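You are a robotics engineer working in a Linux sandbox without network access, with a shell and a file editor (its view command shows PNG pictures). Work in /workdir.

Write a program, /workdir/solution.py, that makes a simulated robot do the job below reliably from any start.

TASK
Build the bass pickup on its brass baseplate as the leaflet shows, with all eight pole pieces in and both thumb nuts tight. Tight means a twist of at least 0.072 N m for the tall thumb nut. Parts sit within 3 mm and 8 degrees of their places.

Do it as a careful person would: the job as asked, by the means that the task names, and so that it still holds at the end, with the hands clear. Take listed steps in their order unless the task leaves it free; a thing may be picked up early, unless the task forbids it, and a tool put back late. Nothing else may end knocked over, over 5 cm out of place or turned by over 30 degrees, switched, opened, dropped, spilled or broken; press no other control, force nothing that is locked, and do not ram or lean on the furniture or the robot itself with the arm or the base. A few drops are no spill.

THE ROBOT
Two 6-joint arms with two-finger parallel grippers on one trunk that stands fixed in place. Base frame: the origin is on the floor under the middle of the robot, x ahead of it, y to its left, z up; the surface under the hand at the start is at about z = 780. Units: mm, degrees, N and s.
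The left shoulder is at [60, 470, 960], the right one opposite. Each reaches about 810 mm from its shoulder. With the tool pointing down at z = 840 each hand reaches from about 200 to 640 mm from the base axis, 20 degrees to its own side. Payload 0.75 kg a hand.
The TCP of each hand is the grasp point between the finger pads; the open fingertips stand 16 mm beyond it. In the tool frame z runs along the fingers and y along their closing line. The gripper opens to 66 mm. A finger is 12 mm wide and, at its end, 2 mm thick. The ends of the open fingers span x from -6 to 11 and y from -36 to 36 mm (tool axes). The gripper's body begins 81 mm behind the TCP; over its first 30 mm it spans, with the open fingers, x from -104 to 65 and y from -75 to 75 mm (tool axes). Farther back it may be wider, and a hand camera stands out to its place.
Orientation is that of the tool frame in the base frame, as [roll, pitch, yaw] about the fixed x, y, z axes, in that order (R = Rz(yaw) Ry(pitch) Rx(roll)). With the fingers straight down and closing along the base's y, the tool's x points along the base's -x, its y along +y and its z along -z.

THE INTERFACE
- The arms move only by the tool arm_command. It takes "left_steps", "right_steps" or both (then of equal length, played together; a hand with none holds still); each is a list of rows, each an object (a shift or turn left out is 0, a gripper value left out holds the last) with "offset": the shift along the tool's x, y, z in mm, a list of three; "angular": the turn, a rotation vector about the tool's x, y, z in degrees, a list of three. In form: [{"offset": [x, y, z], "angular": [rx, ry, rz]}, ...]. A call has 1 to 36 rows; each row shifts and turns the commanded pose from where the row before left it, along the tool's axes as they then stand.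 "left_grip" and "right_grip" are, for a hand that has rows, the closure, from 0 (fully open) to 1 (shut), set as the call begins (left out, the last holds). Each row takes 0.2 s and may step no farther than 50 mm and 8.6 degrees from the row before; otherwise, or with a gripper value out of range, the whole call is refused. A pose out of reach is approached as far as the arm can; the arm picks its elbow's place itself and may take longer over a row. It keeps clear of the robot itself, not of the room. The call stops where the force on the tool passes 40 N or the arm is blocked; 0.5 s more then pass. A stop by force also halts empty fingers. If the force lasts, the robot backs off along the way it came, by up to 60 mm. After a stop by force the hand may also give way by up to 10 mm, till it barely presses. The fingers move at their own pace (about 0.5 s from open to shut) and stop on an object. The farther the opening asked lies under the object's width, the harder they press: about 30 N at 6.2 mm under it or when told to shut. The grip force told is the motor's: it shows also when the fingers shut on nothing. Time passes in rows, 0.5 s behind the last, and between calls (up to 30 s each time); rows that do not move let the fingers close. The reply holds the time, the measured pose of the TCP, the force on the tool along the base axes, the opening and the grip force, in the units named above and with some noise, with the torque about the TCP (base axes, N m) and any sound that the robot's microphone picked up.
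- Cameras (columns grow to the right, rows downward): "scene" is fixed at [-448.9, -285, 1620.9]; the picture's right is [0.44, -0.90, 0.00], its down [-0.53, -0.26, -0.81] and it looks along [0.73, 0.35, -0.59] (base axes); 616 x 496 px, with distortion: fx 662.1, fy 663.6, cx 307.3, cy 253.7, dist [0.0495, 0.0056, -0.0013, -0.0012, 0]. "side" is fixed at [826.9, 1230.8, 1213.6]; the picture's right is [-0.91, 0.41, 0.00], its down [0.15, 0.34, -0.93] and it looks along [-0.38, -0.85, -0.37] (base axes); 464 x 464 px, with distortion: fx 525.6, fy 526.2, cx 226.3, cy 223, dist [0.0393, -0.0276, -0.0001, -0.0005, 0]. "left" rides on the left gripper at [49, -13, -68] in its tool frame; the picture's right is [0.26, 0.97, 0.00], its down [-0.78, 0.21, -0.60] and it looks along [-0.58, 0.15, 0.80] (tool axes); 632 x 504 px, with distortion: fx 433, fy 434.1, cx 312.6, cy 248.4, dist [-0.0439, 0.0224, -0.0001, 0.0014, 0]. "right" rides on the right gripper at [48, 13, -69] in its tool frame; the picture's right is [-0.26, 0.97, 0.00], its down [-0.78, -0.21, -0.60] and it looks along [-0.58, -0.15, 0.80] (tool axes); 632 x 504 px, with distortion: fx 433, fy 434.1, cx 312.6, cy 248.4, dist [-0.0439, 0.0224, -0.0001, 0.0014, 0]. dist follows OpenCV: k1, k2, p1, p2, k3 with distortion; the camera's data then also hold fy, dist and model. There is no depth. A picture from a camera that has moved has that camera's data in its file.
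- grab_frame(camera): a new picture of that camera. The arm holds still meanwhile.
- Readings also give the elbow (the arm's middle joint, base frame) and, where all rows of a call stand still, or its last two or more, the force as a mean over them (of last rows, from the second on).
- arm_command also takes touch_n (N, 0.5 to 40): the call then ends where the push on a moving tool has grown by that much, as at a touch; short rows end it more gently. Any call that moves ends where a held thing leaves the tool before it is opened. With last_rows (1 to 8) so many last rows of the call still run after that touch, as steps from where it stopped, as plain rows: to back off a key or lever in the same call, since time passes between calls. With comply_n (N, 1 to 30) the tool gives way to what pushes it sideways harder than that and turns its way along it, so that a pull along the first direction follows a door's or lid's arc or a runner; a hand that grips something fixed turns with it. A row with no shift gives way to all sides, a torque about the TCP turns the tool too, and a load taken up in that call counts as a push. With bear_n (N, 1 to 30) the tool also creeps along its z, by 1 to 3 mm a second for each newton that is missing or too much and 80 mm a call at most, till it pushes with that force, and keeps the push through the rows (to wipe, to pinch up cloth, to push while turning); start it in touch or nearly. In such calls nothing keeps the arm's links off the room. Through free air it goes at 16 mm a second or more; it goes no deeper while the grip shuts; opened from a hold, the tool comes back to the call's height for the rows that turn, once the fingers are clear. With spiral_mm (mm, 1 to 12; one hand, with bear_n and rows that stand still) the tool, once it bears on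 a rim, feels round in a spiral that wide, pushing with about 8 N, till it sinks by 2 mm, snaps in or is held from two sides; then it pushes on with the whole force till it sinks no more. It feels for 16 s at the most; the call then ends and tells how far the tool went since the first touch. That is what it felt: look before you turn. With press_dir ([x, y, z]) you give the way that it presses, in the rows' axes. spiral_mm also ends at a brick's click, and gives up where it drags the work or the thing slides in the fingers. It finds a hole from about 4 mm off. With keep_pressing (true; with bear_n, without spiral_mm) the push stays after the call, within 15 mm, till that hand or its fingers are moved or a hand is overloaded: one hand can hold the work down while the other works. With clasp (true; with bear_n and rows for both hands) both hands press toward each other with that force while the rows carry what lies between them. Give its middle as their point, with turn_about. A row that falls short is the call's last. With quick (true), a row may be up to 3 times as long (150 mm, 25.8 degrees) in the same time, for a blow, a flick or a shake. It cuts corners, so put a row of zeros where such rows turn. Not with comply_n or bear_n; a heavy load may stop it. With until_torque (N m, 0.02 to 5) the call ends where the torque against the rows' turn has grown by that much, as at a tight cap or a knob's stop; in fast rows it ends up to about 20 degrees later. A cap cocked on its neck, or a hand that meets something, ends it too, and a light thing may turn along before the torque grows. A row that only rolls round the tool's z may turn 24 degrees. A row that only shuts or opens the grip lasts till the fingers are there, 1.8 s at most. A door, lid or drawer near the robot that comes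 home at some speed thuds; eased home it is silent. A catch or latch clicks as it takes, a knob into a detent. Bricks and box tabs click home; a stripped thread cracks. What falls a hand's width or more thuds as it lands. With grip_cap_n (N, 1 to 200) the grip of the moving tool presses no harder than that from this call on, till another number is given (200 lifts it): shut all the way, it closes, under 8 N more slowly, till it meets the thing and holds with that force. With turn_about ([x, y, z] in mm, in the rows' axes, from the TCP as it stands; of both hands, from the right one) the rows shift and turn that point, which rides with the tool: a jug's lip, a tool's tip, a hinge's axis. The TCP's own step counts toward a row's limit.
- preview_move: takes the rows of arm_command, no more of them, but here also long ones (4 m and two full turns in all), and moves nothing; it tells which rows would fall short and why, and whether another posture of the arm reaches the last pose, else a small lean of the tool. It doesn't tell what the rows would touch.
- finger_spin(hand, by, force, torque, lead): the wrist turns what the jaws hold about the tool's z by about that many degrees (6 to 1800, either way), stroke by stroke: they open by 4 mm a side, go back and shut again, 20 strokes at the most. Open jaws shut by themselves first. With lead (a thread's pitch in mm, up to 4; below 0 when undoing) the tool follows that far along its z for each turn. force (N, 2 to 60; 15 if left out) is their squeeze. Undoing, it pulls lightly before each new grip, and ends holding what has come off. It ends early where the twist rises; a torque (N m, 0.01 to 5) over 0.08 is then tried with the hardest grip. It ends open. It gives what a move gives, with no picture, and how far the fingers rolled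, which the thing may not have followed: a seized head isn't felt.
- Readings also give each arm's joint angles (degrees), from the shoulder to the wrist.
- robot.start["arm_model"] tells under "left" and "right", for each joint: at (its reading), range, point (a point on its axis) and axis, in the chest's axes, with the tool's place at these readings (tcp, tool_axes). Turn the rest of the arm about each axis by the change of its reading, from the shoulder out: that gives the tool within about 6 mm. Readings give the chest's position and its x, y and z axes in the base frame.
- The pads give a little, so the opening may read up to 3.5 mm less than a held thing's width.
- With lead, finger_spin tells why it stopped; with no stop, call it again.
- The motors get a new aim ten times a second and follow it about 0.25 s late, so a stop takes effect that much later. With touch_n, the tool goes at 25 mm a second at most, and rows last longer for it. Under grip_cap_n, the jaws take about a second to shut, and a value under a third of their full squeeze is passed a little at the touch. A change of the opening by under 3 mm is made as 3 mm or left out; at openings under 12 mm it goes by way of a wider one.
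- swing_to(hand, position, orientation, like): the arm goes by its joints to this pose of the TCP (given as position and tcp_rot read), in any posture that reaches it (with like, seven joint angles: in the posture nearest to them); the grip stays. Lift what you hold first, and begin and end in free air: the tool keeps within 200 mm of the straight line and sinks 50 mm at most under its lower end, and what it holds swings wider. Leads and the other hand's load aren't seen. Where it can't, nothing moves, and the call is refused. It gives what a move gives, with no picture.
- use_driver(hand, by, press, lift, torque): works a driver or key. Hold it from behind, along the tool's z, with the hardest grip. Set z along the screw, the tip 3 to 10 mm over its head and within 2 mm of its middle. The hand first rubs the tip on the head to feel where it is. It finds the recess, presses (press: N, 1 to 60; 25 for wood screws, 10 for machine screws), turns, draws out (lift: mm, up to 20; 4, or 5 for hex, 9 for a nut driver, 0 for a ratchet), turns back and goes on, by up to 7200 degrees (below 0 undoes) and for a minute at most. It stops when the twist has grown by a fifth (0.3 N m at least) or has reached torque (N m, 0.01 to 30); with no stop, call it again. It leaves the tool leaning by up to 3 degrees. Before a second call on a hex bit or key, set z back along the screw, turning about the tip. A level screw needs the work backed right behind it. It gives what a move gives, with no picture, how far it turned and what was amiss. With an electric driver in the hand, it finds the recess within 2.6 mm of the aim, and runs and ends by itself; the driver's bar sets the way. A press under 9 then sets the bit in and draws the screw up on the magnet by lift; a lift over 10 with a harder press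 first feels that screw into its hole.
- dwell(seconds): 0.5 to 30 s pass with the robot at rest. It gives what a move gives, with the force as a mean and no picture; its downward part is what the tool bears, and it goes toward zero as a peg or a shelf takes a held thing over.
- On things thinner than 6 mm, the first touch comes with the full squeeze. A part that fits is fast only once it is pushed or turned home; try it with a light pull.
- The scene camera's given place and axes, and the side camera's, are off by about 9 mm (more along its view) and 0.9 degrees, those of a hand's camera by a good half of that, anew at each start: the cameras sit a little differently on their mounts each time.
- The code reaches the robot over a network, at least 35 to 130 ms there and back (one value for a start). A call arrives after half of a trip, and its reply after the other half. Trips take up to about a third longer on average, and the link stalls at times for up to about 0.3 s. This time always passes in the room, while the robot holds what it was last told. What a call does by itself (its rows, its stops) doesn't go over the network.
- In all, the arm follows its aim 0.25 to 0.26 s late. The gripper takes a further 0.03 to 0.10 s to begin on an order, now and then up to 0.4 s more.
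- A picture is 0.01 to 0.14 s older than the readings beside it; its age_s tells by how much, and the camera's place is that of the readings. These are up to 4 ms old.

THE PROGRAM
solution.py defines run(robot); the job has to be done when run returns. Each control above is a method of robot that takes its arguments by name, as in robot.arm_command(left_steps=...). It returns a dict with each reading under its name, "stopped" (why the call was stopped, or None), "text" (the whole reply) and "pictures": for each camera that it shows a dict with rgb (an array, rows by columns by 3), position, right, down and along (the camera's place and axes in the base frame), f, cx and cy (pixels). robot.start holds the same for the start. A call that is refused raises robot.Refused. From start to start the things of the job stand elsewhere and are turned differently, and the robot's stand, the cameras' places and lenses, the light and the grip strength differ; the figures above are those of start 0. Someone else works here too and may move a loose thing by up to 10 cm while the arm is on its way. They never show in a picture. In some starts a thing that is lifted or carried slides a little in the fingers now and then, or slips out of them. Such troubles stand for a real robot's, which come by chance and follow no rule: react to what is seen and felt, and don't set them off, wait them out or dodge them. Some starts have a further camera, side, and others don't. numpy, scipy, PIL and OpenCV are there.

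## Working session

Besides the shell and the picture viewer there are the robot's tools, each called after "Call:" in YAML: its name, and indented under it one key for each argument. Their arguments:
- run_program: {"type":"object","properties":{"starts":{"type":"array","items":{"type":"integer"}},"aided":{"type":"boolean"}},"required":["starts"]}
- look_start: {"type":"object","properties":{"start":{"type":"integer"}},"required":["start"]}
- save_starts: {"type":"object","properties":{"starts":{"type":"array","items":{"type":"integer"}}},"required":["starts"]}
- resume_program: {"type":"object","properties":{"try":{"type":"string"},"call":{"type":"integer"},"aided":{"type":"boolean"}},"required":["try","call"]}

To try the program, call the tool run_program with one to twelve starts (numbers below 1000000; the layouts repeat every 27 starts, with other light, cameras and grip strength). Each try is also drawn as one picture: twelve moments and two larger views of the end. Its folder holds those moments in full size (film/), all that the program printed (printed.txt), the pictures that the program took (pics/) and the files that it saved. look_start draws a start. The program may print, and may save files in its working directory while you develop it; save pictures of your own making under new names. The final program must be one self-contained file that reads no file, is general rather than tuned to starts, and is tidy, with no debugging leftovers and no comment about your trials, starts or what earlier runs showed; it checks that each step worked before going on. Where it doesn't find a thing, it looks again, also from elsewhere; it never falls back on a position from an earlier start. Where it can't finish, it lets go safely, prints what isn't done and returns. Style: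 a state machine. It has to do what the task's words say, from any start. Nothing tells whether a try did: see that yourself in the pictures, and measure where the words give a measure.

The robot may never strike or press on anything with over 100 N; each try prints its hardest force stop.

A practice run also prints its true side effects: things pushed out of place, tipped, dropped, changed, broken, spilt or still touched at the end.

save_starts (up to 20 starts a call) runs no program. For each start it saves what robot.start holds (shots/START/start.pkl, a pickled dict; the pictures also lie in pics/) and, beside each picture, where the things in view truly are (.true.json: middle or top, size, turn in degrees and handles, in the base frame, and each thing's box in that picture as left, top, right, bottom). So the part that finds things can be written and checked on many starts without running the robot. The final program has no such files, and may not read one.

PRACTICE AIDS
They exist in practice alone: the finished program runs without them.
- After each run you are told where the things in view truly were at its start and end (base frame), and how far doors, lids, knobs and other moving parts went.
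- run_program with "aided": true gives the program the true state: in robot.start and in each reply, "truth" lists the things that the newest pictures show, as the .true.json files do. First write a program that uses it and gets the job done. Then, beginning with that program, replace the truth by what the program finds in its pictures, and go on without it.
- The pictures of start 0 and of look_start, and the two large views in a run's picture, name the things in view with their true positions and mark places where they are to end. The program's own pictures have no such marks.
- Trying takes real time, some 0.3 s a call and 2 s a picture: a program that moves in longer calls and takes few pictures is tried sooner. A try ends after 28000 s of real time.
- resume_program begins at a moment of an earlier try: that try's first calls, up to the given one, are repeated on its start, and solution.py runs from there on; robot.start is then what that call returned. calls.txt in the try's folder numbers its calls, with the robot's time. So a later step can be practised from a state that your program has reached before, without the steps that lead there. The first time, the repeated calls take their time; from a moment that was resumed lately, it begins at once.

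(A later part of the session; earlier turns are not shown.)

```bash
cd /workdir; cat src/6_parts.py src/7_plan.py
```

```text
# ---------------------------------------------------------------- parts and where they lie

UPRIGHT, ON_SIDE, ON_HEAD = np.eye(3), turn(X, 90), turn(X, 180)


def hold(rotation, point, width, cost, fits=False):
    """A way to hold a part: the tool's pose in the part's frame, with the fingertips at a point."""
    return pose(rotation @ DOWN, point - rotation @ DOWN @ PINCH), width, cost, fits


class Holds:
    """A table of holds. Those that fit are firm and exact enough to put the part in its seat."""

    def __init__(self, holds):
        self.poses, self.widths, self.costs, self.fits = map(np.array, zip(*holds))


def flat_holds(width, lowest, offsets, cost=0.0, leans=(0, 8, 16, 24, 32)):
    """Holds across two flat faces, the fingers reaching down to a height, upright or leaning along the faces."""
    return [hold(turn(Y, lean), np.array([offset, 0, lowest + TIP_WIDTH / 2 * abs(np.sin(np.radians(lean)))]), width,
                 cost + (lean / 30) ** 2 + abs(offset) / 25, True)
            for lean in sorted({*leans, *np.negative(leans)}) for offset in offsets]


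def skew_holds(width, height, offsets, rest=UPRIGHT):
    """Holds across a flat part with the hand tipped sideways, so that one finger catches only its upper edge."""
    middle, holds = Z * height / 2, []
    width, height = np.abs(rest @ [0, width, height])[1:]
    for tip in range(-32, 33, 8):
        sin, cos, depth = np.sin(np.radians(abs(tip))), np.cos(np.radians(tip)), 3.5 + 2 * (tip == 0)
        low = max(height - (width * sin + depth) / cos, 0) - height / 2
        near, far = width / 2 * cos + height / 2 * sin, -width / 2 * cos + low * sin
        point = turn(X, tip) @ [0, np.sign(tip) * (near + far) / 2, height / 2 * cos - width / 2 * sin - depth]
        holds += [hold(rest.T @ turn(X, tip) @ turn(Y, lean), middle + rest.T @ (point + offset * X), near - far,
                       (tip / 16) ** 2 + (lean / 30) ** 2 + abs(offset) / 25 + 3 * (rest is ON_SIDE))
                  for lean in range(-48, 49, 12) for offset in offsets]
    return holds


def hole_holds():
    """Holds along a coil: one finger on its end, a corner of the other in the pole hole just past its middle."""
    holds = []
    for lean in (-40, -32, 32, 40):
        R = turn(Z, 90) @ turn(Y, lean)
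        holds += [hold(R, np.array([x, 0, COIL_H - 3.3]) - np.sign(lean) * TIP_WIDTH / 2 * R[:, 0], 50.5, 8) for x in (-20.75, 20.75)]
    return holds


def round_holds(radius, grips, steepest):
    """Holds across a turned part at (angle to its axis, height, depth past the axis)."""
    return [hold(turn(Y, sign * lean), np.array([-sign * (past - min(TIP_WIDTH / 2 * abs(np.cos(np.radians(lean))), max(past, 0))), 0, z]),
                 2 * radius, 0.6 * min(lean / 50, 1) + 0.4 * max(3 - past, 0), lean <= steepest)
            for lean, z, past in grips for sign in ((1, -1) if lean % 180 else (1,))]


def end_holds(height, pasts, asides, spins=(0,)):
    """Holds of a turned part by its two ends."""
    return [hold(turn(Z, spin) @ ON_SIDE @ turn(Z, flip), turn(Z, spin) @ [aside, past, height / 2], height,
                 1.5 + 0.4 * (3 - past) + 0.2 * abs(aside)) for flip in (0, 180) for past in pasts for aside in asides for spin in spins]


def corner_holds(radius, low, high):
    """Holds of a turned part from rim to rim, askew to its axis."""
    rotations = [(turn(X, skew) @ turn(Y, lean), np.radians(abs(skew))) for skew in (-60, -45, -25, 25, 45, 60) for lean in range(0, 360, 15)]
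    return [hold(R, Z * (low + high) / 2 - 1.5 * R[:, 2], 2 * radius * np.cos(skew) + (high - low) * np.sin(skew), 5) for R, skew in rotations]


class Kind:
    """A sort of part. Its frame has its origin in the middle of its underside when it is fitted.

    rests are the ways it can lie, each with the span of turns about the vertical that differ;
    props are tilts at which it can lean on the side of the board.
    Makeshift holds serve only to bring it out of a tight spot. It first meets the work at entry
    above its seat, may be let go at up to drop above it, and is surely guided from below guided.
    """

    def __init__(self, name, shape, pitch, rests, holds, makeshifts, seats, entry, drop, guided, span=0.0, props=()):
        self.name, self.shape, self.pitch, self.rests, self.props = name, shape, pitch, rests, props
        self.holds, self.makeshifts = Holds(holds), Holds(makeshifts)
        self.seats, self.entry, self.drop, self.guided = [pose(turn(Z, 90), seat) for seat in seats], entry, drop, guided
        self.keys = np.outer([-span, span], X)
        self.middle = Z * shape.corners[:, 2].max() / 2
        self.radius = np.linalg.norm(shape.corners - self.middle, axis=1).max()
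        self.round = len(shape.patches) > 0
        self.balls = balls(np.unique(shape.table[:, :3] // 3, axis=0) * 3 + 1.5, 1.5)
        spins = turn(Z, np.arange(0, 360, 10 if self.round else 180))
        spins = np.vstack([spins, ON_HEAD @ spins]) if rests[-1][1] == 180 and self.round else spins
        self.symmetries = pose(spins, self.middle - spins @ self.middle)

    def centre(self, T):
        return carry(T, self.middle[None])[..., 0, :]

    def nearest(self, T, other):
        """Of the poses that look the same as T, the one most like another."""
        poses = T @ self.symmetries
        T = poses[np.linalg.norm(difference(poses, other)[:, 3:], axis=1).argmin()]
        return pose(aligning(other[:3, 2], T[:3, 2]) @ other[:3, :3], T[:3, 3]) if self.round else T

    def resting(self, rest, states):
        """Poses for states (x, y, turn, height of the ground). From the table, a part that overlaps the board leans on its edge."""
        edges = (self.shape.table[:, :3] - self.middle) @ rest.T
        height = -edges[:, 2].min()
        foot = edges[edges[:, 2] < 0.3 - height]
        R, centres = turn(Z, states[:, 2]), states[:, [0, 1, 3]] + height * Z
        feet = foot[::1 + len(foot) // 60] @ np.swapaxes(R, 1, 2)
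        on_board, ways = inside(BOARD, feet + centres[:, None]), at_height(unit(circle(1)), 0)
        leaning = np.flatnonzero((states[:, 3] == TABLE_Z) & on_board.any(1) & ~on_board.all(1))
        reaches = (feet[leaning] @ ways.T).astype(np.float32)
        end, edge = reaches.max(1), np.where(on_board[leaning, :, None], reaches, -99).max(1)
        slope = (BOARD_Z - TABLE_Z) / np.maximum(end - edge, 1)
        downhill = np.arange(len(leaning)), ((edge + 1e-3 * slope) * slope + 99 * (slope > 0.9)).argmin(1)
        tilts = np.arcsin(np.minimum(slope[downhill], 0.7))
        R[leaning] = Rotation.from_rotvec(np.cross(Z, ways[downhill[1]]) * tilts[:, None]).as_matrix() @ R[leaning]
        centres[leaning, 2] = BOARD_Z + np.minimum(edge[downhill], 1) * np.tan(tilts) + height / np.cos(tilts)
        return pose(R @ rest, centres - R @ rest @ self.middle)


MAGNET = Kind(
    "magnet", magnet_shape(), 4, [(UPRIGHT, 180), (ON_SIDE, 180)], flat_holds(12, 4, (0, -12, 12)),
    skew_holds(12, MAGNET_H, (0, -25, 25)) + skew_holds(12, MAGNET_H, (0, -25, 25), ON_SIDE),
    [(x, 0, PLATE_Z) for x in ROWS], entry=14, drop=0.7, guided=1.4, span=20)
COIL = Kind(
    "coil", coil_shape(), 5, [(UPRIGHT, 180), (ON_SIDE, 180)], flat_holds(22, 6, (0, -15, 15)) + flat_holds(22, 9.5, (0, -15, 15), 0.3),
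    skew_holds(22, COIL_H, (0, -18, 18, -33, 33)) + skew_holds(22, COIL_H, (0, -25, 25), ON_SIDE) + hole_holds(),
    [(x, 0, PLATE_Z + MAGNET_H) for x in ROWS], entry=7, drop=4.5, guided=5.5, span=PIN_Y)
POLE = Kind(
    "pole piece", pole_shape(), 3, [(UPRIGHT, 0), (ON_SIDE, 180)],
    round_holds(POLE_R, [(0, 12, 3.5), (10, 12.5, 3.5)] + [(lean, 13, 3.5) for lean in (20, 30, 40, 45, 50, 55)] +
                [(65, 11, 3.5), (78, 10, 3.5), (90, 10, 3.5), (90, 10, 1.5)], 55) + end_holds(POLE_H, [3], [0]),
    round_holds(POLE_R, [(lean, z, 1.5) for lean in range(0, 91, 5) for z in (5, 7.5, 10, 13, 16) if z > 9 or lean > 45], -1) +
    end_holds(POLE_H, (2, 0, -1.5), (0, -3, 3, -5, 5), (0, 5)) + corner_holds(POLE_R, 0, POLE_H),
    [(x, y, PLATE_Z + MAGNET_H) for x in ROWS for y in HOLES], entry=13, drop=6, guided=9)
COVER = Kind(
    "cover", cover_shape(), 6, [(UPRIGHT, 180)], flat_holds(52, 10, (0, -15, 15)), skew_holds(52, COVER_H, (0, -20, 20, -38, 38)),
    [(0, 0, PLATE_Z)], entry=14, drop=0, guided=2.5, span=STUD_Y)
NUT = Kind(
    "thumb nut", nut_shape(), 4, [(UPRIGHT, 0), (ON_HEAD, 0), (ON_SIDE, 360)],
    round_holds(NUT_R, [(0, 15, 5), (12, 15, 5)] + [(lean, 14, 5) for lean in (25, 38, 44, 50, 56, 72, 90, 108, 124, 130, 136, 142, 160, 180)], 56) +
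    end_holds(NUT_H, [3], [0]),
    round_holds(NUT_R, [(lean, z, 1.5) for lean in range(0, 181, 15) for z in (9, 13, 17)], -1) +
    end_holds(NUT_H, (2, 0, -1.5), (0, -3, 3), (0, 5)) + corner_holds(NUT_R, COLLAR_H, NUT_H),
    [(0, y, PLATE_Z + EAR_H + THREAD) for y in (-STUD_Y, STUD_Y)], entry=5.7, drop=1.5, guided=2.8, props=(40, 60, 125))
ORDER = (MAGNET, COIL, POLE, COVER, NUT)
GROUNDS = [(BLOCK, 799), ((-115, -40, 161, 209), 798), (FRAME, PLATE_Z + 1)]


class Part:
    """A part, its pose on the bench, its seat once it is fitted and, for a nut, how far it is screwed on."""

    def __init__(self, kind, T, seat=None):
        self.kind, self.T, self.seat = kind, T, seat
        self.turned, self.snug, self.tight = 0.0, False, False

    @property
    def centre(self):
        return self.kind.centre(self.T)

    def distance(self, point):
        return min(hull.distance(carry(inverse(self.T), point[None])[0]) for hull in self.kind.shape.hulls)

    def hulls(self):
        """Its solids on the bench, a little larger while it is loose."""
        return [Hull(carry(self.T, hull.corners), 1.5 * (self.seat is None)) for hull in self.kind.shape.hulls]


def occluders(parts):
    return [(FURNITURE, np.eye(4))] + [(part.kind.shape, part.T) for part in parts]


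def fit_part(views, kind, T, parts, reaches, shifts=None, turns=None):
    """Fits a part. Unless told otherwise it is free to slide and turn, and to rise and tilt only if it may be propped up."""
    centre = kind.centre(T)
    if shifts is None:
        brink = not kind.round and inside(BOARD, centre, kind.radius / 4) and not inside(BOARD, centre, -kind.radius / 8)
        level = np.abs(T[2, :3]).max() > np.cos(np.radians(2.5)) and not brink
        shifts, turns = ([3, 3, 0.1], [0.05, 0.05, 2]) if level else ([3, 3, 0.3 * len(views)], [0.5 * len(views)] * 2 + [2])
    views = [view for view in views if view.within(view.project(centre), -kind.radius * view.focal[0] / view.depth(centre))]
    near = [part for part in parts if np.linalg.norm(part.centre - centre) < part.kind.radius + kind.radius + 40]
    return fit_pose(views, kind.shape, T, spread(np.eye(4), shifts, turns), reaches, occluders(near) + [(BENCH, np.eye(4))], pivot=centre)


def is_hollow(view, T):
    """Whether a picture shows a dark hole where the bright top of a pole piece should be."""
    top, rim = (carry(T, at_height(circle(r), z)) for r, z in ((2.5, POLE_H), (7.5, COIL_H)))
    if not view.sees(np.vstack([top, rim])).all():
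        return False
    top, rim = (np.median(view.image[tuple(view.project(points).astype(int).T[::-1])].min(1)) for points in (top, rim))
    return top < 0.55 * rim


def fit_seated(views, part, parts):
    """The pose of a part that should be in its seat, or close above it; None if it is not to be seen there.

    Several pictures also tell whether a magnet rides on a rail, or a coil on such a magnet.
    """
    kind = part.kind
    tight = ([0.3, 0.3, 0.3], [0.6, 0.6, 0.1]) if kind.round else ([1.5, 1.5, 0.3], [0.3, 0.3, 1])
    loose = ([0.3, 0.3, 1], [0.6, 0.6, 0.1]) if kind.round else ([3, 3, 3], [6, 6, 3])

    def near(T):
        return max((fit_part(views, kind, shift(x) @ T, parts, (5, 3, 2), *tight) for x in (0, -0.8, 0.8)), key=lambda fit: fit.merit)

    best = first = near(part.T)
    if first.share < (0.5 if kind.round else 0.6 if kind is MAGNET else 0.75):
        raised = [fit_part(views, kind, shift(z=height) @ part.T, parts, (4, 3, 2) if kind.round else (20, 14, 8, 5, 3, 2), *loose)
                  for height in np.linspace(0, kind.entry, 4)]
        best = max([first] + raised, key=lambda fit: fit.merit + 0.08 * fit.seen * (fit is first))
    if kind in (MAGNET, COIL) and len(views) > 1:
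        canted = [near(shift(z=1.4) @ part.T @ pose(turn(X, roll), kind.middle) @ shift(*-kind.middle)) for roll in (-12, 12)]
        note("cant", "%.2f" % best.share, *["%.2f" % fit.share for fit in canted], len(views))  #dev
        best = max([best] + canted, key=lambda fit: fit.share + 0.05 * (fit is best))
    note("seated", part, best, first)  #dev
    hollow = kind is POLE and any(is_hollow(view, best.T) for view in views)
    return best.T if best.share > 0.45 and best.met > 15 and not hollow else None


class Clues:
    """The edges of a picture that neither the bench nor a known part explains, without the lens's distortion."""

    def __init__(self, view, parts):
        self.view = copy.copy(view)
        self.K = np.array([[view.focal[0], 0, view.centre[0]], [0, view.focal[1], view.centre[1]], Z])
        self.view.image, self.view.lens = cv2.undistort(view.image, self.K, view.lens), np.zeros(5)
        view, self.edges = self.view, self.view.thin_edges()
        self.blind = view.silhouette(view.fingers, view.T @ inverse(view.mount), 3)
        self.blind[:3] = self.blind[-3:] = self.blind[:, :3] = self.blind[:, -3:] = True
        work = [part for part in parts if part.seat is not None and not part.kind.round]
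        for shape, T in [(BENCH, np.eye(4))] + [(part.kind.shape, part.T) for part in work]:
            self.erase(view.trace(shape, T, occluders([part for part in work if part.T is not T]), exact=False))
        self.distances = np.array([np.minimum(8 * cv2.distanceTransform(
            ((self.edges < 0) | ((self.edges - b + 1) % BINS > 2)).astype(np.uint8), cv2.DIST_L2, 3), 254) for b in range(BINS)], np.uint8)
        grey = cv2.morphologyEx(np.exp(-((warm(view.image) - 0.025) / 0.06) ** 2), cv2.MORPH_OPEN, np.ones((3, 3)))
        self.gleam = cv2.morphologyEx(grey, cv2.MORPH_TOPHAT, np.ones((int(26 * view.focal[0] / (view.eye[2] - 810)) | 1,) * 2))
        self.explain([part for part in parts if part not in work])

    def erase(self, trace):
        lengths = 0.6 * trace.lengths * self.view.focal[0] / self.view.depth(trace.points)
        along = trace.normals[:, ::-1] * [-1, 1] * lengths[:, None]
        strokes = np.round(np.stack([trace.pixels - along, trace.pixels + along], 1)).astype(np.int32)
        for b in range(BINS):
            mask = cv2.polylines(np.zeros(self.edges.shape, np.uint8), list(strokes[(trace.bins() - b + 1) % BINS < 3]), False, 1, 3)
            self.edges[(mask > 0) & (self.edges == b)] = -1

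    def explain(self, parts):
        for part in parts:
            self.blind |= self.view.silhouette(part.kind.shape.hulls, part.T, 3)
        self.edges[self.blind], self.distances[:, self.blind] = -1, 255
< truncated lines 250-329 >
...es(rest, states, 50 if kind.round else 20, kind.pitch))[:8000]]
        states = states[best_apart(states, scores(rest, states, 130, 0.8 * kind.pitch), kind.radius, 6, 40 + 20 * count)]
        if len(states):
            for fraction in (0.5, 0.25):
                tried = states[:, None] + fraction * moves
                values = scores(rest, tried.reshape(-1, 4), 200, 0.8 * fraction * kind.pitch).reshape(len(states), -1)
                states, values = tried[np.arange(len(states)), values.argmax(1)], values.max(1)
            found += zip(values, kind.resting(rest, states))
    chosen = []
    for value, T in sorted(found, key=lambda f: -f[0]):
        rivals = [other for other in chosen if np.linalg.norm(kind.centre(T) - kind.centre(other)) < 12]
        if value > 0 and len(rivals) < 3 and all(angle(other[:3, 2], T[:3, 2]) > 30 for other in rivals):
            chosen.append(T)
    return chosen[:6 + 3 * count]


JOGS = 1.8 * np.array([0 * X, X, -X, Y, -Y])


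def is_sunk(kind, T):
    """Whether a part at this pose would lie in the furniture or, if it is flat, pass through the bench."""
    spine = carry(T, kind.middle + np.outer(np.linspace(-0.7, 0.7, 15), kind.radius * X))
    if any(hull.distance(kind.centre(T)[None])[0] < 1 for hull in FURNITURE.hulls):
        return True
    return not kind.round and any(hull.distance(spine).min() < -1 for hull in BENCH.hulls)


def find_parts(views, wanted, region, parts, hints=(), lenience=0.0):
    """New parts in a region; wanted tells how many of each kind at the most, hints are parts as they were last known."""
    clues, close, found = [Clues(view, parts) for view in views], len(views) == 1, []

    def rate(kind, T, trust):
        """A candidate's worth and pose, as a list that is empty if the pictures do not bear it out."""
        fit = fit_part(views, kind, T, parts + found, (6, 4, 2) if close else (3, 2, 2) if kind.round else (9, 6, 4, 2))
        if not kind.round and not trust and 0.5 < fit.share < 0.8:
            fit = max([fit] + [fit_part(views, kind, shift(*step) @ fit.T, parts + found, (3, 2)) for step in JOGS[1:]], key=lambda f: f.merit)
        grey, steel = sum(clue.shine(kind.shape.patches, fit.T[None])[:, 0] for clue in clues)
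        share = fit.share + trust + lenience
        if kind.round:
            sure = share > 0.4 and steel > 20 and grey > 0.45 * steel or share > (0.55 if close else 0.66) and fit.met > (25 if close else 100)
        else:
            sure = share > 0.68 and fit.seen > 60
        note("candidate", kind.name, kind.centre(fit.T), fit.T[:3, 2], fit.seen, fit.share, grey / (steel + 1e-6), steel)  #dev
        taken = not trust and any(other.distance(kind.centre(fit.T)) < 3 for other in parts)
        if not sure or taken or is_sunk(kind, fit.T) or not inside(region, kind.centre(fit.T), 6):
            return []
        return [(fit.merit + (grey - 0.4 * steel) * min((len(views) - 1) / 3, 1) + 0.4 * trust * fit.seen, fit)]

    for kind in (kind for kind in (COVER, COIL, MAGNET, NUT, POLE) if wanted.get(kind)):
        known = [hint.T @ shift(slid) for hint in hints if hint.kind is kind for slid in ((0, -7, 7) if kind is MAGNET else (0,))]
        rated = [r for T in known for step in JOGS[:5 if close else 1] for r in rate(kind, shift(*step) @ T, 0.15)]
        if not (close and rated and max(rated, key=lambda r: r[0])[1].share > 0.8):
            rated += [r for T in guesses(clues, kind, region, parts, wanted[kind]) for r in rate(kind, T, 0)]
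        new = []
        for _, fit in sorted(rated, key=lambda r: -r[0]):
            if len(new) < wanted[kind] and all(other.distance(kind.centre(fit.T)) > 3 for other in found + new):
                new.append(Part(kind, fit.T))
                new[-1].fit = fit  #dev
        for clue in clues:
            clue.explain(new)
        found += new
    return found


# ---------------------------------------------------------------- planning

HOVER, STEP_COST, SWITCH_COST = 45.0, 4.0, 0.8
AXLE, NUT_OPEN, NUT_HELD = np.array([0.5, 0, PINCH[2]]), 22.0, 13.0
WAY_OUT = np.array([shift(z=-back) for back in (0, 5, 11, 20, 32, HOVER)])


def strain(arm, tools):
    """How awkward it is for an arm to work at each of these poses; inf where it cannot."""
    q = arm.joints(np.array([tools, tools @ WAY_OUT[-1], shift(z=HOVER) @ tools]))
    cost = (np.maximum(50 - q[..., 2], 0) / 12) ** 2 + (np.maximum(30 - q[..., 4], 0) / 12) ** 2 + (q[..., 3] / 80) ** 2 + (q[..., 5] / 190) ** 4
    return np.where(within_limits(q, 2).all(0), cost.mean(0) + (angle(tools[:, :3, 2], -Z) / 60) ** 2, np.inf)


class Grip:
    """A pose of the tool at a part, the opening it comes or goes with, and how far the part has to drop."""

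    def __init__(self, tool, width, opening, drop, cost):
        self.tool, self.width, self.opening, self.drop, self.cost = tool, width, opening, drop, cost


def clear_grip(room, arm, tool, width, drops, least):
    """The lowest and widest grip at which the hand keeps clear, or None."""
    def clear(drop, margin):
        q = arm.joints(shift(z=drop) @ tool @ WAY_OUT)
        cloud = hand_balls(min(width + 2 * margin, FULL_GAP))
        return np.isfinite(q).all() and all(room.arm_clearance(arm, some, cloud, least) >= least for some in (q[:1], q[1:]))

    if not clear(drops[-1], 2.4):
        return None
    drop = next(drop for drop in drops if clear(drop, 2.4))
    margin, cost = next(((use, cost) for test, use, cost in ((8, 6, 0), (5, 3.5, 0.4)) if clear(drop, test)), (2, 1))
    q, opening = arm.joints(shift(z=drop) @ tool), min(width + 2 * margin, FULL_GAP)
    body, fingers = room.arm_clearance(arm, q, BODY_BALLS, 8), room.arm_clearance(arm, q, hand_balls(opening), 1.5)
    return Grip(tool, width, opening, drop, cost + 0.2 * drop + (8 - body) / 4 + (1.5 - fingers) / 3)


class Site:
    """A pose at which a part is taken or put, and what each hold of each arm costs there.

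    The costs are lower bounds until a hold has been checked against the room.
    """

    def __init__(self, kind, holds, T, room, arms, part=None, seat=None, drop=0.0, least=0.2, cost=0.0):
        self.holds, self.T, self.room, self.arms, self.part, self.seat, self.least = holds, T, room, arms, part, seat, least
        self.drops = np.linspace(0, drop, 1 + int(drop / 0.7))
        self.tools = T @ kind.symmetries @ holds.poses[:, None]
        lowest = (self.tools[..., 2, :3] @ HAND_CORNERS.T).min(-1) + self.tools[..., 2, 3]
        possible = (lowest > carry(T, kind.shape.corners)[:, 2].min() - 12) & (holds.fits | (seat is None))[:, None]
        self.strains = np.full((len(arms), *possible.shape), np.inf)
        for strains, arm in zip(self.strains, arms):
            strains[possible] = strain(arm, self.tools[possible])
        self.strains += cost
        self.costs, self.grips = self.strains.min(2), {}

    def check(self, a, h):
        strains, best, cost = self.strains[a, h], None, np.inf
        for s in np.argsort(strains):
            if strains[s] + 0.3 >= cost:
                break
            grip = clear_grip(self.room, self.arms[a], self.tools[h, s], self.holds.widths[h], self.drops, self.least)
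            if grip and strains[s] + grip.cost < cost:
                best, cost = grip, strains[s] + grip.cost
        self.grips[a, h], self.costs[a, h] = best, cost


def cheapest(sites):
    """The site, arm and hold that cost least, or None."""
    while sites:
        site = min(sites, key=lambda s: (s.costs + s.holds.costs).min())
        step = np.unravel_index((site.costs + site.holds.costs).argmin(), site.costs.shape)
        if np.isinf(site.costs[step]):
            break
        if step in site.grips:
            return site, *step
        site.check(*step)
    return None


def staging_poses(kind, room, rests, count, rng):
    """Free places on the board where a part can be put down to be taken anew."""
    poses = []
    spots = grid((BOARD[0] + 20, BOARD[1] - 20, BOARD[2] + 20, BOARD[3] - 20), 5)
    for x, y in rng.permutation(spots):
        T = kind.resting(rests[len(poses) % len(rests)], np.array([[x, y, rng.uniform(0, 360), BOARD_Z]]))[0]
        footprint = carry(T, kind.balls[:, :3])[:, :2]
        if inside(BOARD, footprint, -8 if kind.round else 6).all() and not any(inside(g, footprint, 10).any() for g, _ in GROUNDS) \
                and room.clearance(balls(at_height(footprint, BOARD_Z + 12), 0), 11.9) >= 11.9:
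            poses.append(T)
        if len(poses) == count:
            break
    return poses


class Transfer:
    """One arm takes a part with a hold and, if that is planned, puts it at a target pose."""

    def __init__(self, start, a, h, end=None, cost=np.inf):
        self.part, self.arm, self.take, self.put = start.part, start.arms[a], start.grips[a, h], None
        self.target, self.seat, self.cost, self.makeshift = end and end.T, end and end.seat, cost, end is None


def first_transfer(sources, stages, goals, active):
    """The first step of the cheapest chain of transfers from a source by way of stages to a goal, or None."""
    sites, ends = sources + stages + goals, len(sources) + len(stages)
    extra = sources[0].holds.costs + STEP_COST + SWITCH_COST * np.array([[arm is not active] for arm in sources[0].arms])
    costs = np.array([(site.costs + extra / 2).ravel() for site in sites])
    edges = (costs[:, None] + costs).min(2)
    for _ in range(3000):
        to_go = np.r_[np.full(ends, np.inf), np.zeros(len(goals))]
        for _ in range(3):
            to_go[len(sources):ends] = (edges[len(sources):ends] + to_go).min(1, initial=np.inf)
        totals = (edges[:len(sources)] + to_go).min(1)
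        if np.isinf(totals.min()):
            return None
        chain, steps = [totals.argmin()], []
        while chain[-1] < ends:
            chain.append((edges[chain[-1]] + to_go).argmin())
            steps.append(np.unravel_index((costs[chain[-2]] + costs[chain[-1]]).argmin(), extra.shape))
        unchecked = [(k, step) for i, step in enumerate(steps) for k in chain[i:i + 2] if step not in sites[k].grips]
        if not unchecked:
            note("plan", len(steps), round(totals.min(), 1))  #dev
            return Transfer(sites[chain[0]], *steps[0], sites[chain[1]], totals.min())
        k, step = min(unchecked, key=lambda u: len(sources) <= u[0] < ends)
        sites[k].check(*step)
        costs[k] = (sites[k].costs + extra / 2).ravel()
        edges[k] = edges[:, k] = (costs[k] + costs).min(1)
    return None


def free_seats(kind, parts):
    """The seats that may be filled next. The near coil goes first, so that the far one can slant in beside it."""
    free = [k for k in range(len(kind.seats)) if not any(part.kind is kind and part.seat == k for part in parts)]
    return free[:1] if kind is COIL else free


def plan_take(kind, parts, room_without, arms, active, rng, whim=0.0):
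    """The next transfer that brings a loose part of this kind nearer to a free seat, or None. A whim varies the choice.

    Where no regular hold will do, the part is brought out by a makeshift one, or a neighbour is moved out of its way.
    """
    def sources(some, makeshift=False):
        tables = [part.kind.makeshifts if makeshift else part.kind.holds for part in some]
        return [Site(part.kind, holds, part.T, room_without(part), arms, part, cost=whim * rng.random((len(arms), len(holds.costs), 1)))
                for part, holds in zip(some, tables)]

    loose = [part for part in parts if part.seat is None]
    wanted = [part for part in loose if part.kind is kind]
    room, starts = room_without(None), sources(wanted)
    goals = [Site(kind, kind.holds, kind.seats[k], room, arms, seat=k, drop=kind.drop) for k in free_seats(kind, parts)]
    transfer = first_transfer(starts, [], goals, active)
    if (transfer is None or transfer.cost > 3 * STEP_COST) and cheapest(starts):
        rests = [UPRIGHT, ON_SIDE, ON_SIDE, ON_SIDE] if kind.round else [UPRIGHT]
        stages = [Site(kind, kind.holds, T, room, arms) for T in staging_poses(kind, room, rests, 100, rng)]
        transfer = first_transfer(starts, stages, goals, active)
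    if transfer is None:
        neighbours = [part for part in loose if part.kind is not kind and any(part.distance(p.centre) < kind.radius + 25 for p in wanted)]
        step = cheapest(sources(wanted, makeshift=True)) or cheapest(sources(neighbours))
        transfer = step and Transfer(*step)
    return transfer


def plan_put(transfer, held, width, parts, room, rng):
    """Settles how a part is put down, now that it is known how it sits in the fingers. Tells whether it can be."""
    kind, holds = transfer.part.kind, Holds([(inverse(held), width, 0, True)])

    def site(T, seat=None, drop=2.0, cost=0.0):
        return Site(kind, holds, T, room, [transfer.arm], seat=seat, drop=drop, least=-0.6, cost=cost)

    if transfer.seat is not None:
        best = cheapest([site(kind.seats[k], k, kind.drop, 2.0 * (k != transfer.seat)) for k in free_seats(kind, parts)])
    else:
        best = transfer.target is not None and cheapest([site(transfer.target)])
    if not best:
        rolls = (0, 90, 90) if kind.round else (0,) if kind is COVER else (0, -25, 25, -48, 48)
        places = staging_poses(kind, room, turn(X, rolls), 100, rng)
        best = cheapest([site(T, drop=5.0, cost=4 * (1 - np.abs(T[2, :3]).max()) + np.hypot(T[0, 3] + 40, T[1, 3] / 3) / 30) for T in places])
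    if best:
        transfer.target, transfer.seat, transfer.put = best[0].T, best[0].seat, best[0].grips[best[1:]]
    return bool(best)


def plan_strokes(nut, room, arms, active):
    """An arm, its pose in the middle of a stroke round a nut, and the stroke's span; None if no arm can get at it.

    A loose nut is taken by its top, which leaves room for long strokes; a snug one as deep as can be.
    """
    rolls, options = turn(Z, np.arange(-60, 61, 6)), []
    for height in (809.5, 812.5, 815.5)[0 if nut.snug else 2:]:
        point = np.r_[nut.T[:2, 3], height]
        for arm, lean in itertools.product(arms, range(0, 19, 3)):
            across = unit(np.cross(point - arm.base()[:3, 3], Z))
            R = turn(across, lean) @ turn(Z, -90 * np.sign(point[1])) @ DOWN @ rolls
            tools = pose(R, point - R @ (PINCH - 0.6 * X if nut.snug else AXLE))
            q, costs = arm.joints(tools), strain(arm, tools)
            free = [np.isfinite(cost) and room.arm_clearance(arm, at, hand_balls(NUT_OPEN), 1) >= 1 for at, cost in zip(q, costs)]
            for a, b in np.flatnonzero(np.diff(np.r_[0, free, 0])).reshape(-1, 2):
                if b - a > (6 if height < 815 else 5):
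                    cost = costs[a:b].mean() + (lean / 6) ** 2 + (15 if nut.snug else 60) / (b - a) + SWITCH_COST * (arm is not active)
                    options.append((cost, arm, line(tools[a], tools[b - 1], 3)[1], min(6.0 * (b - 1 - a), 48 if nut.snug else 120)))
        if options:
            return min(options, key=lambda option: option[0])[1:]
    return None
```

```bash
cd /workdir; cat src/4_arm.py
```

```text
# ---------------------------------------------------------------- arms

ELBOW, FOREARM, TOOL = np.array([59.55, 0.0, 300.0]), 300.0, 199.7
LOWEST, HIGHEST = np.array([-150, -95, 27, -165, 12, -170]), np.array([150, 66, 170, 165, 121, 170])
DOWN = np.diag([-1.0, 1.0, -1.0])

# The joints' softness: masses (kg) at elbow, wrist and tool; degrees of sag and of play, fixed and per N m.
MASSES = np.array([0.819, 0.828, 0.343])
SAG, PLAY, PLAY_UNDER_LOAD = np.array([[0, 0.165, 0.11, 1.1, 0.85, 0], [0.2, 0, 0, 0.13, 0.17, 0.17], [0, 0.115, 0.11, 0, 0, 0]])

# What calibration finds, and how large it usually is: the joints' zeros, the place of the
# shoulder relative to the bench, the place of the camera on the hand.
ERROR_SIZES = np.array([0.7, 0.7, 0.7, 2, 2, 2, 20, 20, 4, 0.4, 0.4, 0.7, 3.5, 3.5, 3.5, 0.8, 0.8, 0.8])
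UNMODELLED = np.diag(np.repeat([0.25, 0.06], 3) ** 2)

# The least that waist, shoulder and elbow must turn (degrees per mm of a run-up) for friction to hold steady.
LEAST_RATES = np.array([0.028, 0.03, 0.07])
STILL, ROLL = np.zeros(6), np.eye(6)[5]


def links(q):
    """Elbow, wrist and tool pose in the shoulder's frame."""
    upper = turn(Z, q[..., 0]) @ turn(Y, q[..., 1])
    fore = upper @ turn(Y, q[..., 2] - 90)
    hand = fore @ turn(X, q[..., 3]) @ turn(Y, q[..., 4]) @ turn(X, q[..., 5]) @ turn(Y, 90)
    elbow = upper @ ELBOW
    wrist = elbow + FOREARM * fore[..., 0]
    return elbow, wrist, pose(hand, wrist + TOOL * hand[..., 2])


def forward(q):
    return links(q)[2]


def backward(T):
    """Joint angles for tool poses in the shoulder's frame, elbow up; nan where there are none."""
    x, y, z = np.moveaxis(T[..., :3, 3] - TOOL * T[..., :3, 2], -1, 0)
    upper, bend, span = np.linalg.norm(ELBOW), np.arctan2(ELBOW[0], ELBOW[2]), np.sqrt(x * x + y * y + z * z)
    with np.errstate(invalid="ignore"):
        rise = np.arctan2(z, np.hypot(x, y)) + np.arccos((upper ** 2 + span ** 2 - FOREARM ** 2) / (2 * upper * span))
        fold = np.arccos((span ** 2 - upper ** 2 - FOREARM ** 2) / (2 * upper * FOREARM))
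    waist, shoulder, elbow = np.degrees([np.arctan2(y, x), np.pi / 2 - rise - bend, fold + bend])
    M = turn(Y, 90 - shoulder - elbow) @ turn(Z, -waist) @ T[..., :3, :3] @ turn(Y, -90)
    wrist = np.degrees([np.arctan2(M[..., 1, 0], -M[..., 2, 0]), np.arccos(np.clip(M[..., 0, 0], -1, 1)),
                        np.arctan2(M[..., 0, 1], M[..., 0, 2])])
    return np.stack([waist, shoulder, elbow, *wrist], -1)


def within_limits(q, margin=0.0):
    return ((q >= LOWEST + margin) & (q <= HIGHEST - margin)).all(-1)


def line(A, B, n):
    """n poses evenly spaced from A to B."""
    return np.array([nudge(A, part * difference(A, B)) for part in np.linspace(0, 1, n)])


def slopes(poses, x):
    """How the poses made by a function of x change with each element of x."""
    here = poses(x)
    return np.stack([difference(here, poses(x + step)) for step in 1e-3 * np.eye(len(x))], -1) * 1e3


def lag(q, ways):
    """How far weight and friction leave the joints from their commands when they move these ways (1, 0 or -1)."""
    elbow, wrist, tool = links(np.vstack([q, q + 0.01 * np.eye(6)]))
    energy = np.c_[elbow[:, 2], wrist[:, 2], tool[:, 2, 3]] @ MASSES * 9.81e-3
    torque = (energy[0] - energy[1:]) / np.radians(0.01)
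    return SAG * torque - ways * (PLAY + PLAY_UNDER_LOAD * np.abs(torque))


class Arm:
    """One arm: its calibration against the bench, and moves that allow for its joints' friction."""

    def __init__(self, robot, hand, origin):
        self.robot, self.hand = robot, hand
        self.side = {"left": -1, "right": 1}[hand]
        self.signs = np.array([self.side, 1, 1, self.side, 1, self.side])
        self.shoulder = shift(60, -470 * self.side, 960)
        self.anchor, self.engaged = shift(*-origin) @ self.shoulder, np.eye(3)
        along = unit(np.array([-48, -12.8 * self.side, 66.8]))
        right = unit(np.cross(along, Z))
        self.nominal_mount = pose(np.c_[right, np.cross(along, right), along], (48, 12.8 * self.side, -69.1))
        self.errors, self.covariance, self.sightings = np.zeros(18), np.diag(ERROR_SIZES ** 2), []
        self.trim, self.first_view = np.eye(4), View(robot.start["pictures"][hand])
        self.read(robot.start)
        self.lose_aim()

    def read(self, reply):
        """Takes the joint angles from a reply, refined by the tool pose that it tells."""
        def reading(name):
            return np.array(reply[f"{self.hand}_{name}"], float)

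        q = reading("joint angles")[[0, 1, 3, 4, 5, 6]] * self.signs
        told = pose(Rotation.from_euler("xyz", reading("tcp_rot"), degrees=True).as_matrix(), reading("position"))
        weights = np.repeat([0.3, 0.9], 3)
        system = np.vstack([slopes(forward, q) * weights[:, None], np.eye(6)])
        miss = np.r_[difference(self.shoulder @ forward(q), told) * weights, np.zeros(6)]
        self.q = q + np.linalg.lstsq(system, miss, rcond=None)[0]
        self.gap, self.reply = float(reading("finger_gap")), reply

    # Where the arm truly is.

    def base(self, errors=None):
        errors = self.errors if errors is None else errors
        return nudge(self.anchor, errors[6:12])

    @property
    def mount(self):
        return nudge(self.nominal_mount, self.errors[12:])

    def tool(self, q=None):
        return self.trim @ self.base() @ forward((self.q if q is None else q) + self.errors[:6])

    def joints(self, T):
        return backward(inverse(self.trim @ self.base()) @ T) - self.errors[:6]

    def cameras(self, q, errors):
        """Poses of the camera in the bench frame or, where q is nan, on the tool."""
        tools = self.base(errors) @ forward(np.nan_to_num(q) + errors[:6])
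        return np.where(np.isnan(q[..., :1, None]), np.eye(4), tools) @ nudge(self.nominal_mount, errors[12:])

    def doubt(self, q, slack):
        """Covariance of the camera's pose, if the board may have slid by about slack."""
        J = slopes(lambda errors: self.cameras(q, errors), self.errors)
        slid = slack * slopes(lambda x: nudge(np.eye(4), x * [1, 1, 0, 0, 0, 0.15]) @ self.cameras(q, self.errors), np.zeros(6))
        return J @ self.covariance @ J.T + slid @ slid.T + UNMODELLED

    def calibrate(self):
        q, seen, weights = map(np.array, zip(*self.sightings))
        prior = np.diag(ERROR_SIZES ** -2.0)
        for damping in (1e-4, 0.01, 0.05):
            miss, J = difference(self.cameras(q, self.errors), seen), slopes(lambda e: self.cameras(q, e), self.errors)
            trust = 1 / (1 + damping * np.einsum("ni,nij,nj->n", miss, weights, miss))
            weighted = np.swapaxes(J, 1, 2) @ weights * trust[:, None, None]
            self.covariance = np.linalg.inv(prior + (weighted @ J).sum(0))
            self.errors = self.errors + self.covariance @ ((weighted @ miss[..., None]).sum(0)[:, 0] - prior @ self.errors)

    def locate(self, view, shape, others=(), slack=0.0):
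        """Sets a view's pose from the calibration and a fixed shape that it shows; gives the sighting, if any."""
        view.T, view.mount, doubt = self.cameras(view.q, self.errors), self.mount, self.doubt(view.q, slack)
        margin = 1 + 2 * np.sqrt(self.covariance.diagonal()[12:15].max())
        trace = view.trace(shape, np.eye(4), others, margin=margin)
        view.share = 0
        if len(trace) < 20:
            return None
        levers = view.leverage(trace, view.eye)
        reach = 3 * np.sqrt(((levers @ doubt) * levers).sum(1).mean())
        guesses = [np.eye(4)] + (bench_guesses(view, 2 * int(min(reach, 100) / 2 + 5)) if reach > 9 and shape is BENCH else [])
        reaches = [r for r in (16, 10, 6) if r < 1.5 * reach] + [4, 2.5, 2]
        prior = np.linalg.inv(doubt)
        fit = max((fit_pose([view], shape, T, prior, reaches, others, np.eye(4), view.eye, margin) for T in guesses),
                  key=lambda f: f.merit)
        view.share = fit.met / (fit.seen + 5)
        if fit.share < 0.5 or fit.met < 20:
            return None
        expected, view.T = view.T, inverse(fit.T) @ view.T
        information = fit.information + 1e-3 * prior
        alone = nudge(view.T, np.linalg.solve(information, prior @ difference(expected, view.T)))
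        return view.q, alone, np.linalg.inv(np.linalg.inv(information) + UNMODELLED)

    def foresee(self, q):
        """A view with the pose that the camera would have at these joint angles, the fingers open."""
        view = copy.copy(self.first_view)
        view.T, view.mount, view.fingers = self.cameras(q, self.errors), self.mount, OPEN_FINGERS
        return view

    def picture(self):
        view = View(self.robot.grab_frame(camera=self.hand)["pictures"][self.hand])
        view.q, view.arm, view.fingers = self.q, self, finger_hulls(self.gap)
        return view

    def learn(self, view, sighting):
        """Improves the calibration by a sighting, and trims it to agree with this latest view."""
        if sighting:
            self.sightings.append(sighting)
            self.calibrate()
        view.mount, self.trim = self.mount, view.T @ inverse(self.cameras(self.q, self.errors))
        note("view", view, sighting is not None)  #dev

    def slide(self, motion):
        """Allows for a motion of the room relative to the board."""
        self.anchor = motion @ self.anchor
        self.sightings = [(q, seen if np.isnan(q[0]) else motion @ seen, weight) for q, seen, weight in self.sightings]

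    def find_fingers(self, views):
        """Learns where the camera is on the hand from pictures that all show the open fingers."""
        view = copy.copy(views[0])
        view.image = np.percentile([v.image for v in views], 70, axis=0).astype(np.float32)
        view.q, view.fingers = np.full(6, np.nan), []
        sighting = self.locate(view, finger_shape(FULL_GAP))
        if sighting:
            self.sightings.append(sighting)
            self.calibrate()
        return sighting is not None

    # Moves. The aim is the commanded pose in the shoulder's frame; it is only guessed after a stop or a push.

    def lose_aim(self):
        self.aim, self.guessed = forward(self.q), True

    def take_aim(self):
        """If the aim is only guessed, tells the arm to stay where it is. This is done in free air."""
        if self.guessed:
            self.aim = forward(self.q - lag(self.q, STILL))
            T = self.shoulder @ self.aim
            self.read(self.robot.swing_to(hand=self.hand, position=T[:3, 3].tolist(),
                                          orientation=Rotation.from_matrix(T[:3, :3]).as_euler("xyz", degrees=True).tolist(),
                                          like=np.insert(backward(self.aim) * self.signs, 2, 0).tolist()))
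            self.guessed = False

    def steps_to(self, aims):
        """The rows that lead through commanded poses, one for each or more where they lie far apart."""
        reached, steps = self.aim, []
        for aim in aims:
            step = difference(reached, aim)
            for goal in line(reached, aim, int(max(np.linalg.norm(step[:3]) / 48, np.linalg.norm(step[3:]) / 8.4)) + 2)[1:]:
                step = difference(np.eye(4), inverse(reached) @ goal)
                steps.append(np.r_[step[:3].round(1), step[3:].round(2)])
                reached = reached @ nudge(np.eye(4), steps[-1])
        return steps

    def play(self, steps, gap=None, **options):
        """Plays rows. Tells whether they all ran."""
        if gap is not None:
            options[f"{self.hand}_grip"] = float(np.clip(1 - gap / FULL_GAP, 0, 1))
        for some in (steps[first:first + 36] for first in range(0, len(steps), 36)):
            rows = [{"offset": step[:3].tolist(), "angular": step[3:].tolist()} for step in some]
            self.read(self.robot.arm_command(**{f"{self.hand}_steps": rows}, **options))
            if self.reply["stopped"] or "bear_n" in options:
                self.lose_aim()
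                return not self.reply["stopped"]
            for step in some:
                self.aim = self.aim @ nudge(np.eye(4), step)
        note("sent", self)  #dev
        return True

    def send(self, aims, **options):
        if not self.play(self.steps_to(aims), **options):
            raise Setback(f"the {self.hand} arm was stopped: {self.reply['stopped']}")

    def follow(self, path, pace=40.0, **options):
        """Goes through closely spaced joint angles at about pace mm a row, easing in and out."""
        behind = np.nan_to_num(self.q - backward(self.aim))
        poses = forward(path)
        steps = difference(poses[:-1], poses[1:])
        lengths = np.maximum(np.linalg.norm(steps[:, :3], axis=1) / pace, np.linalg.norm(steps[:, 3:], axis=1) / min(7.8, pace / 2))
        gone = np.r_[0, np.cumsum(lengths + 1e-6)]
        strides = np.r_[0.5, np.ones(int(np.ceil(max(gone[-1] - 1.3, 0)))), 0.55, 0.25]
        knots = np.stack([np.interp(np.cumsum(strides) / strides.sum() * gone[-1], gone, column) for column in path.T], 1)
        ways, before, commands = np.zeros(6), self.q, []
        for knot in knots:
            moving = np.abs(knot - before) > 0.03
            ways, before = np.where(moving, np.sign(knot - before), ways), np.where(moving, knot, before)
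            if not commands:
                commands.append(self.q - 0.8 * lag(self.q, ways) - 0.2 * behind)
            commands.append(knot - lag(knot, ways))
        self.send(forward(np.array(commands)), **options)
        note("move", self, path[-1], ways, pace)  #dev

    def through(self, poses, pace=12.0, **options):
        """Goes from pose to pose in straight lines."""
        corners = [self.tool(), *poses]
        path = self.joints(np.vstack([corners[:1]] + [line(a, b, 7)[1:] for a, b in zip(corners, corners[1:])]))
        if not np.isfinite(path).all():
            raise Setback(f"the {self.hand} arm cannot reach along its way")
        self.follow(path, pace, **options)

    def glide(self, shifts):
        """Shifts the aim by each of these vectors (bench axes, from where it is) without turning it."""
        self.send(pose(self.aim[:3, :3], self.aim[:3, 3] + np.array(shifts) @ self.base()[:3, :3]))

    def misses(self, T, points):
        """From where points of the tool are to where they are at pose T."""
        return carry(T, points) - carry(self.tool(), points)

    def engage(self, T, way, side):
        """Chooses which way the big joints are to turn on a run-up along way, and gives its slanted direction."""
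        q = self.joints(T)
        levers = self.base()[:3, :3] @ (links(q + 0.01 * np.eye(6)[:3])[1] - links(q)[1]).T * 100
        signs = np.array(list(itertools.product((-1, 1), repeat=3)))
        leads = (signs * np.maximum(signs * np.linalg.solve(levers, way), LEAST_RATES)) @ levers.T
        leads /= np.maximum(leads @ way, 0.1)[:, None]
        best = (np.linalg.norm(leads - way, axis=1) + 0.3 * (leads - way) @ unit(side)).argmin()
        self.engaged = levers * signs[best]
        return leads[best]

    def advance(self, T, way, points=PINCH[None]):
        """Makes and gives a short step along way to pose T, in which no big joint has to turn back."""
        weights = np.eye(3) - 0.6 * np.outer(way, way)
        step = self.engaged @ nnls(weights @ self.engaged, weights @ self.misses(T, points).mean(0))[0]
        self.glide([step])
        return step

    def home(self, T, way, tolerance, side, points=PINCH[None], tries=4):
        """Brings points of the tool to where they are at pose T, coming along way and, if free to, a little from side.

        The joints follow small corrections only while they keep turning the same way, so these are
        made during a run-up. That is repeated if it ends too far off.
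        """
        if not within_limits(self.joints(T), -2):
            raise Setback(f"the {self.hand} arm cannot reach its goal")
        self.take_aim()
        lead, handle, bias = self.engage(T, way, side), shift(*points.mean(0)), np.zeros(6)
        for attempt in range(tries):
            stages = [shift(*-back * lead) @ T for back in (21, 14, 7.5, 4.5, 2, 0)]
            self.through([nudge(stage @ handle, bias) @ inverse(handle) for stage in stages[:3]], 9)
            bias += 0.7 * difference(self.tool() @ handle, stages[2] @ handle)
            for stage in stages[3:]:
                self.advance(stage, way, points)
            off = np.linalg.norm(np.cross(self.misses(T, points), way), axis=1).max()
            note("home", self, T, way, points, lead, off)  #dev
            if self.misses(T, points).mean(0) @ way > 4.5:
                raise Setback(f"something is in the way of the {self.hand} hand")
            if off < tolerance * (1 + attempt / 4):
                break

    def rise(self, height, way=Z):
        self.through([shift(*height * way) @ self.tool()])

    def feel(self, width):
        """Presses down and feels round for a hole."""
        self.play([STILL, STILL], bear_n=6, spiral_mm=width, press_dir=(-self.tool()[2, :3]).round(3).tolist())

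    def grip(self, gap):
        self.send([self.aim], gap=gap)

    def roll(self, degrees, pace, gap, aims=(), **options):
        """Sets the jaws, moves to the aims and rolls the tool about its axis at pace degrees a row."""
        n = 1 + int(abs(degrees) / pace)
        return self.play([STILL, *self.steps_to(aims), *[ROLL * round(degrees / n, 2)] * n], gap, **options)

    def twist(self, degrees):
        """Rolls the tool a little and gives the torque that then resists."""
        self.play([ROLL * degrees, STILL, STILL])
        return -np.dot(self.reply[f"{self.hand}_wrist_torque"], self.tool()[:3, 2])
```

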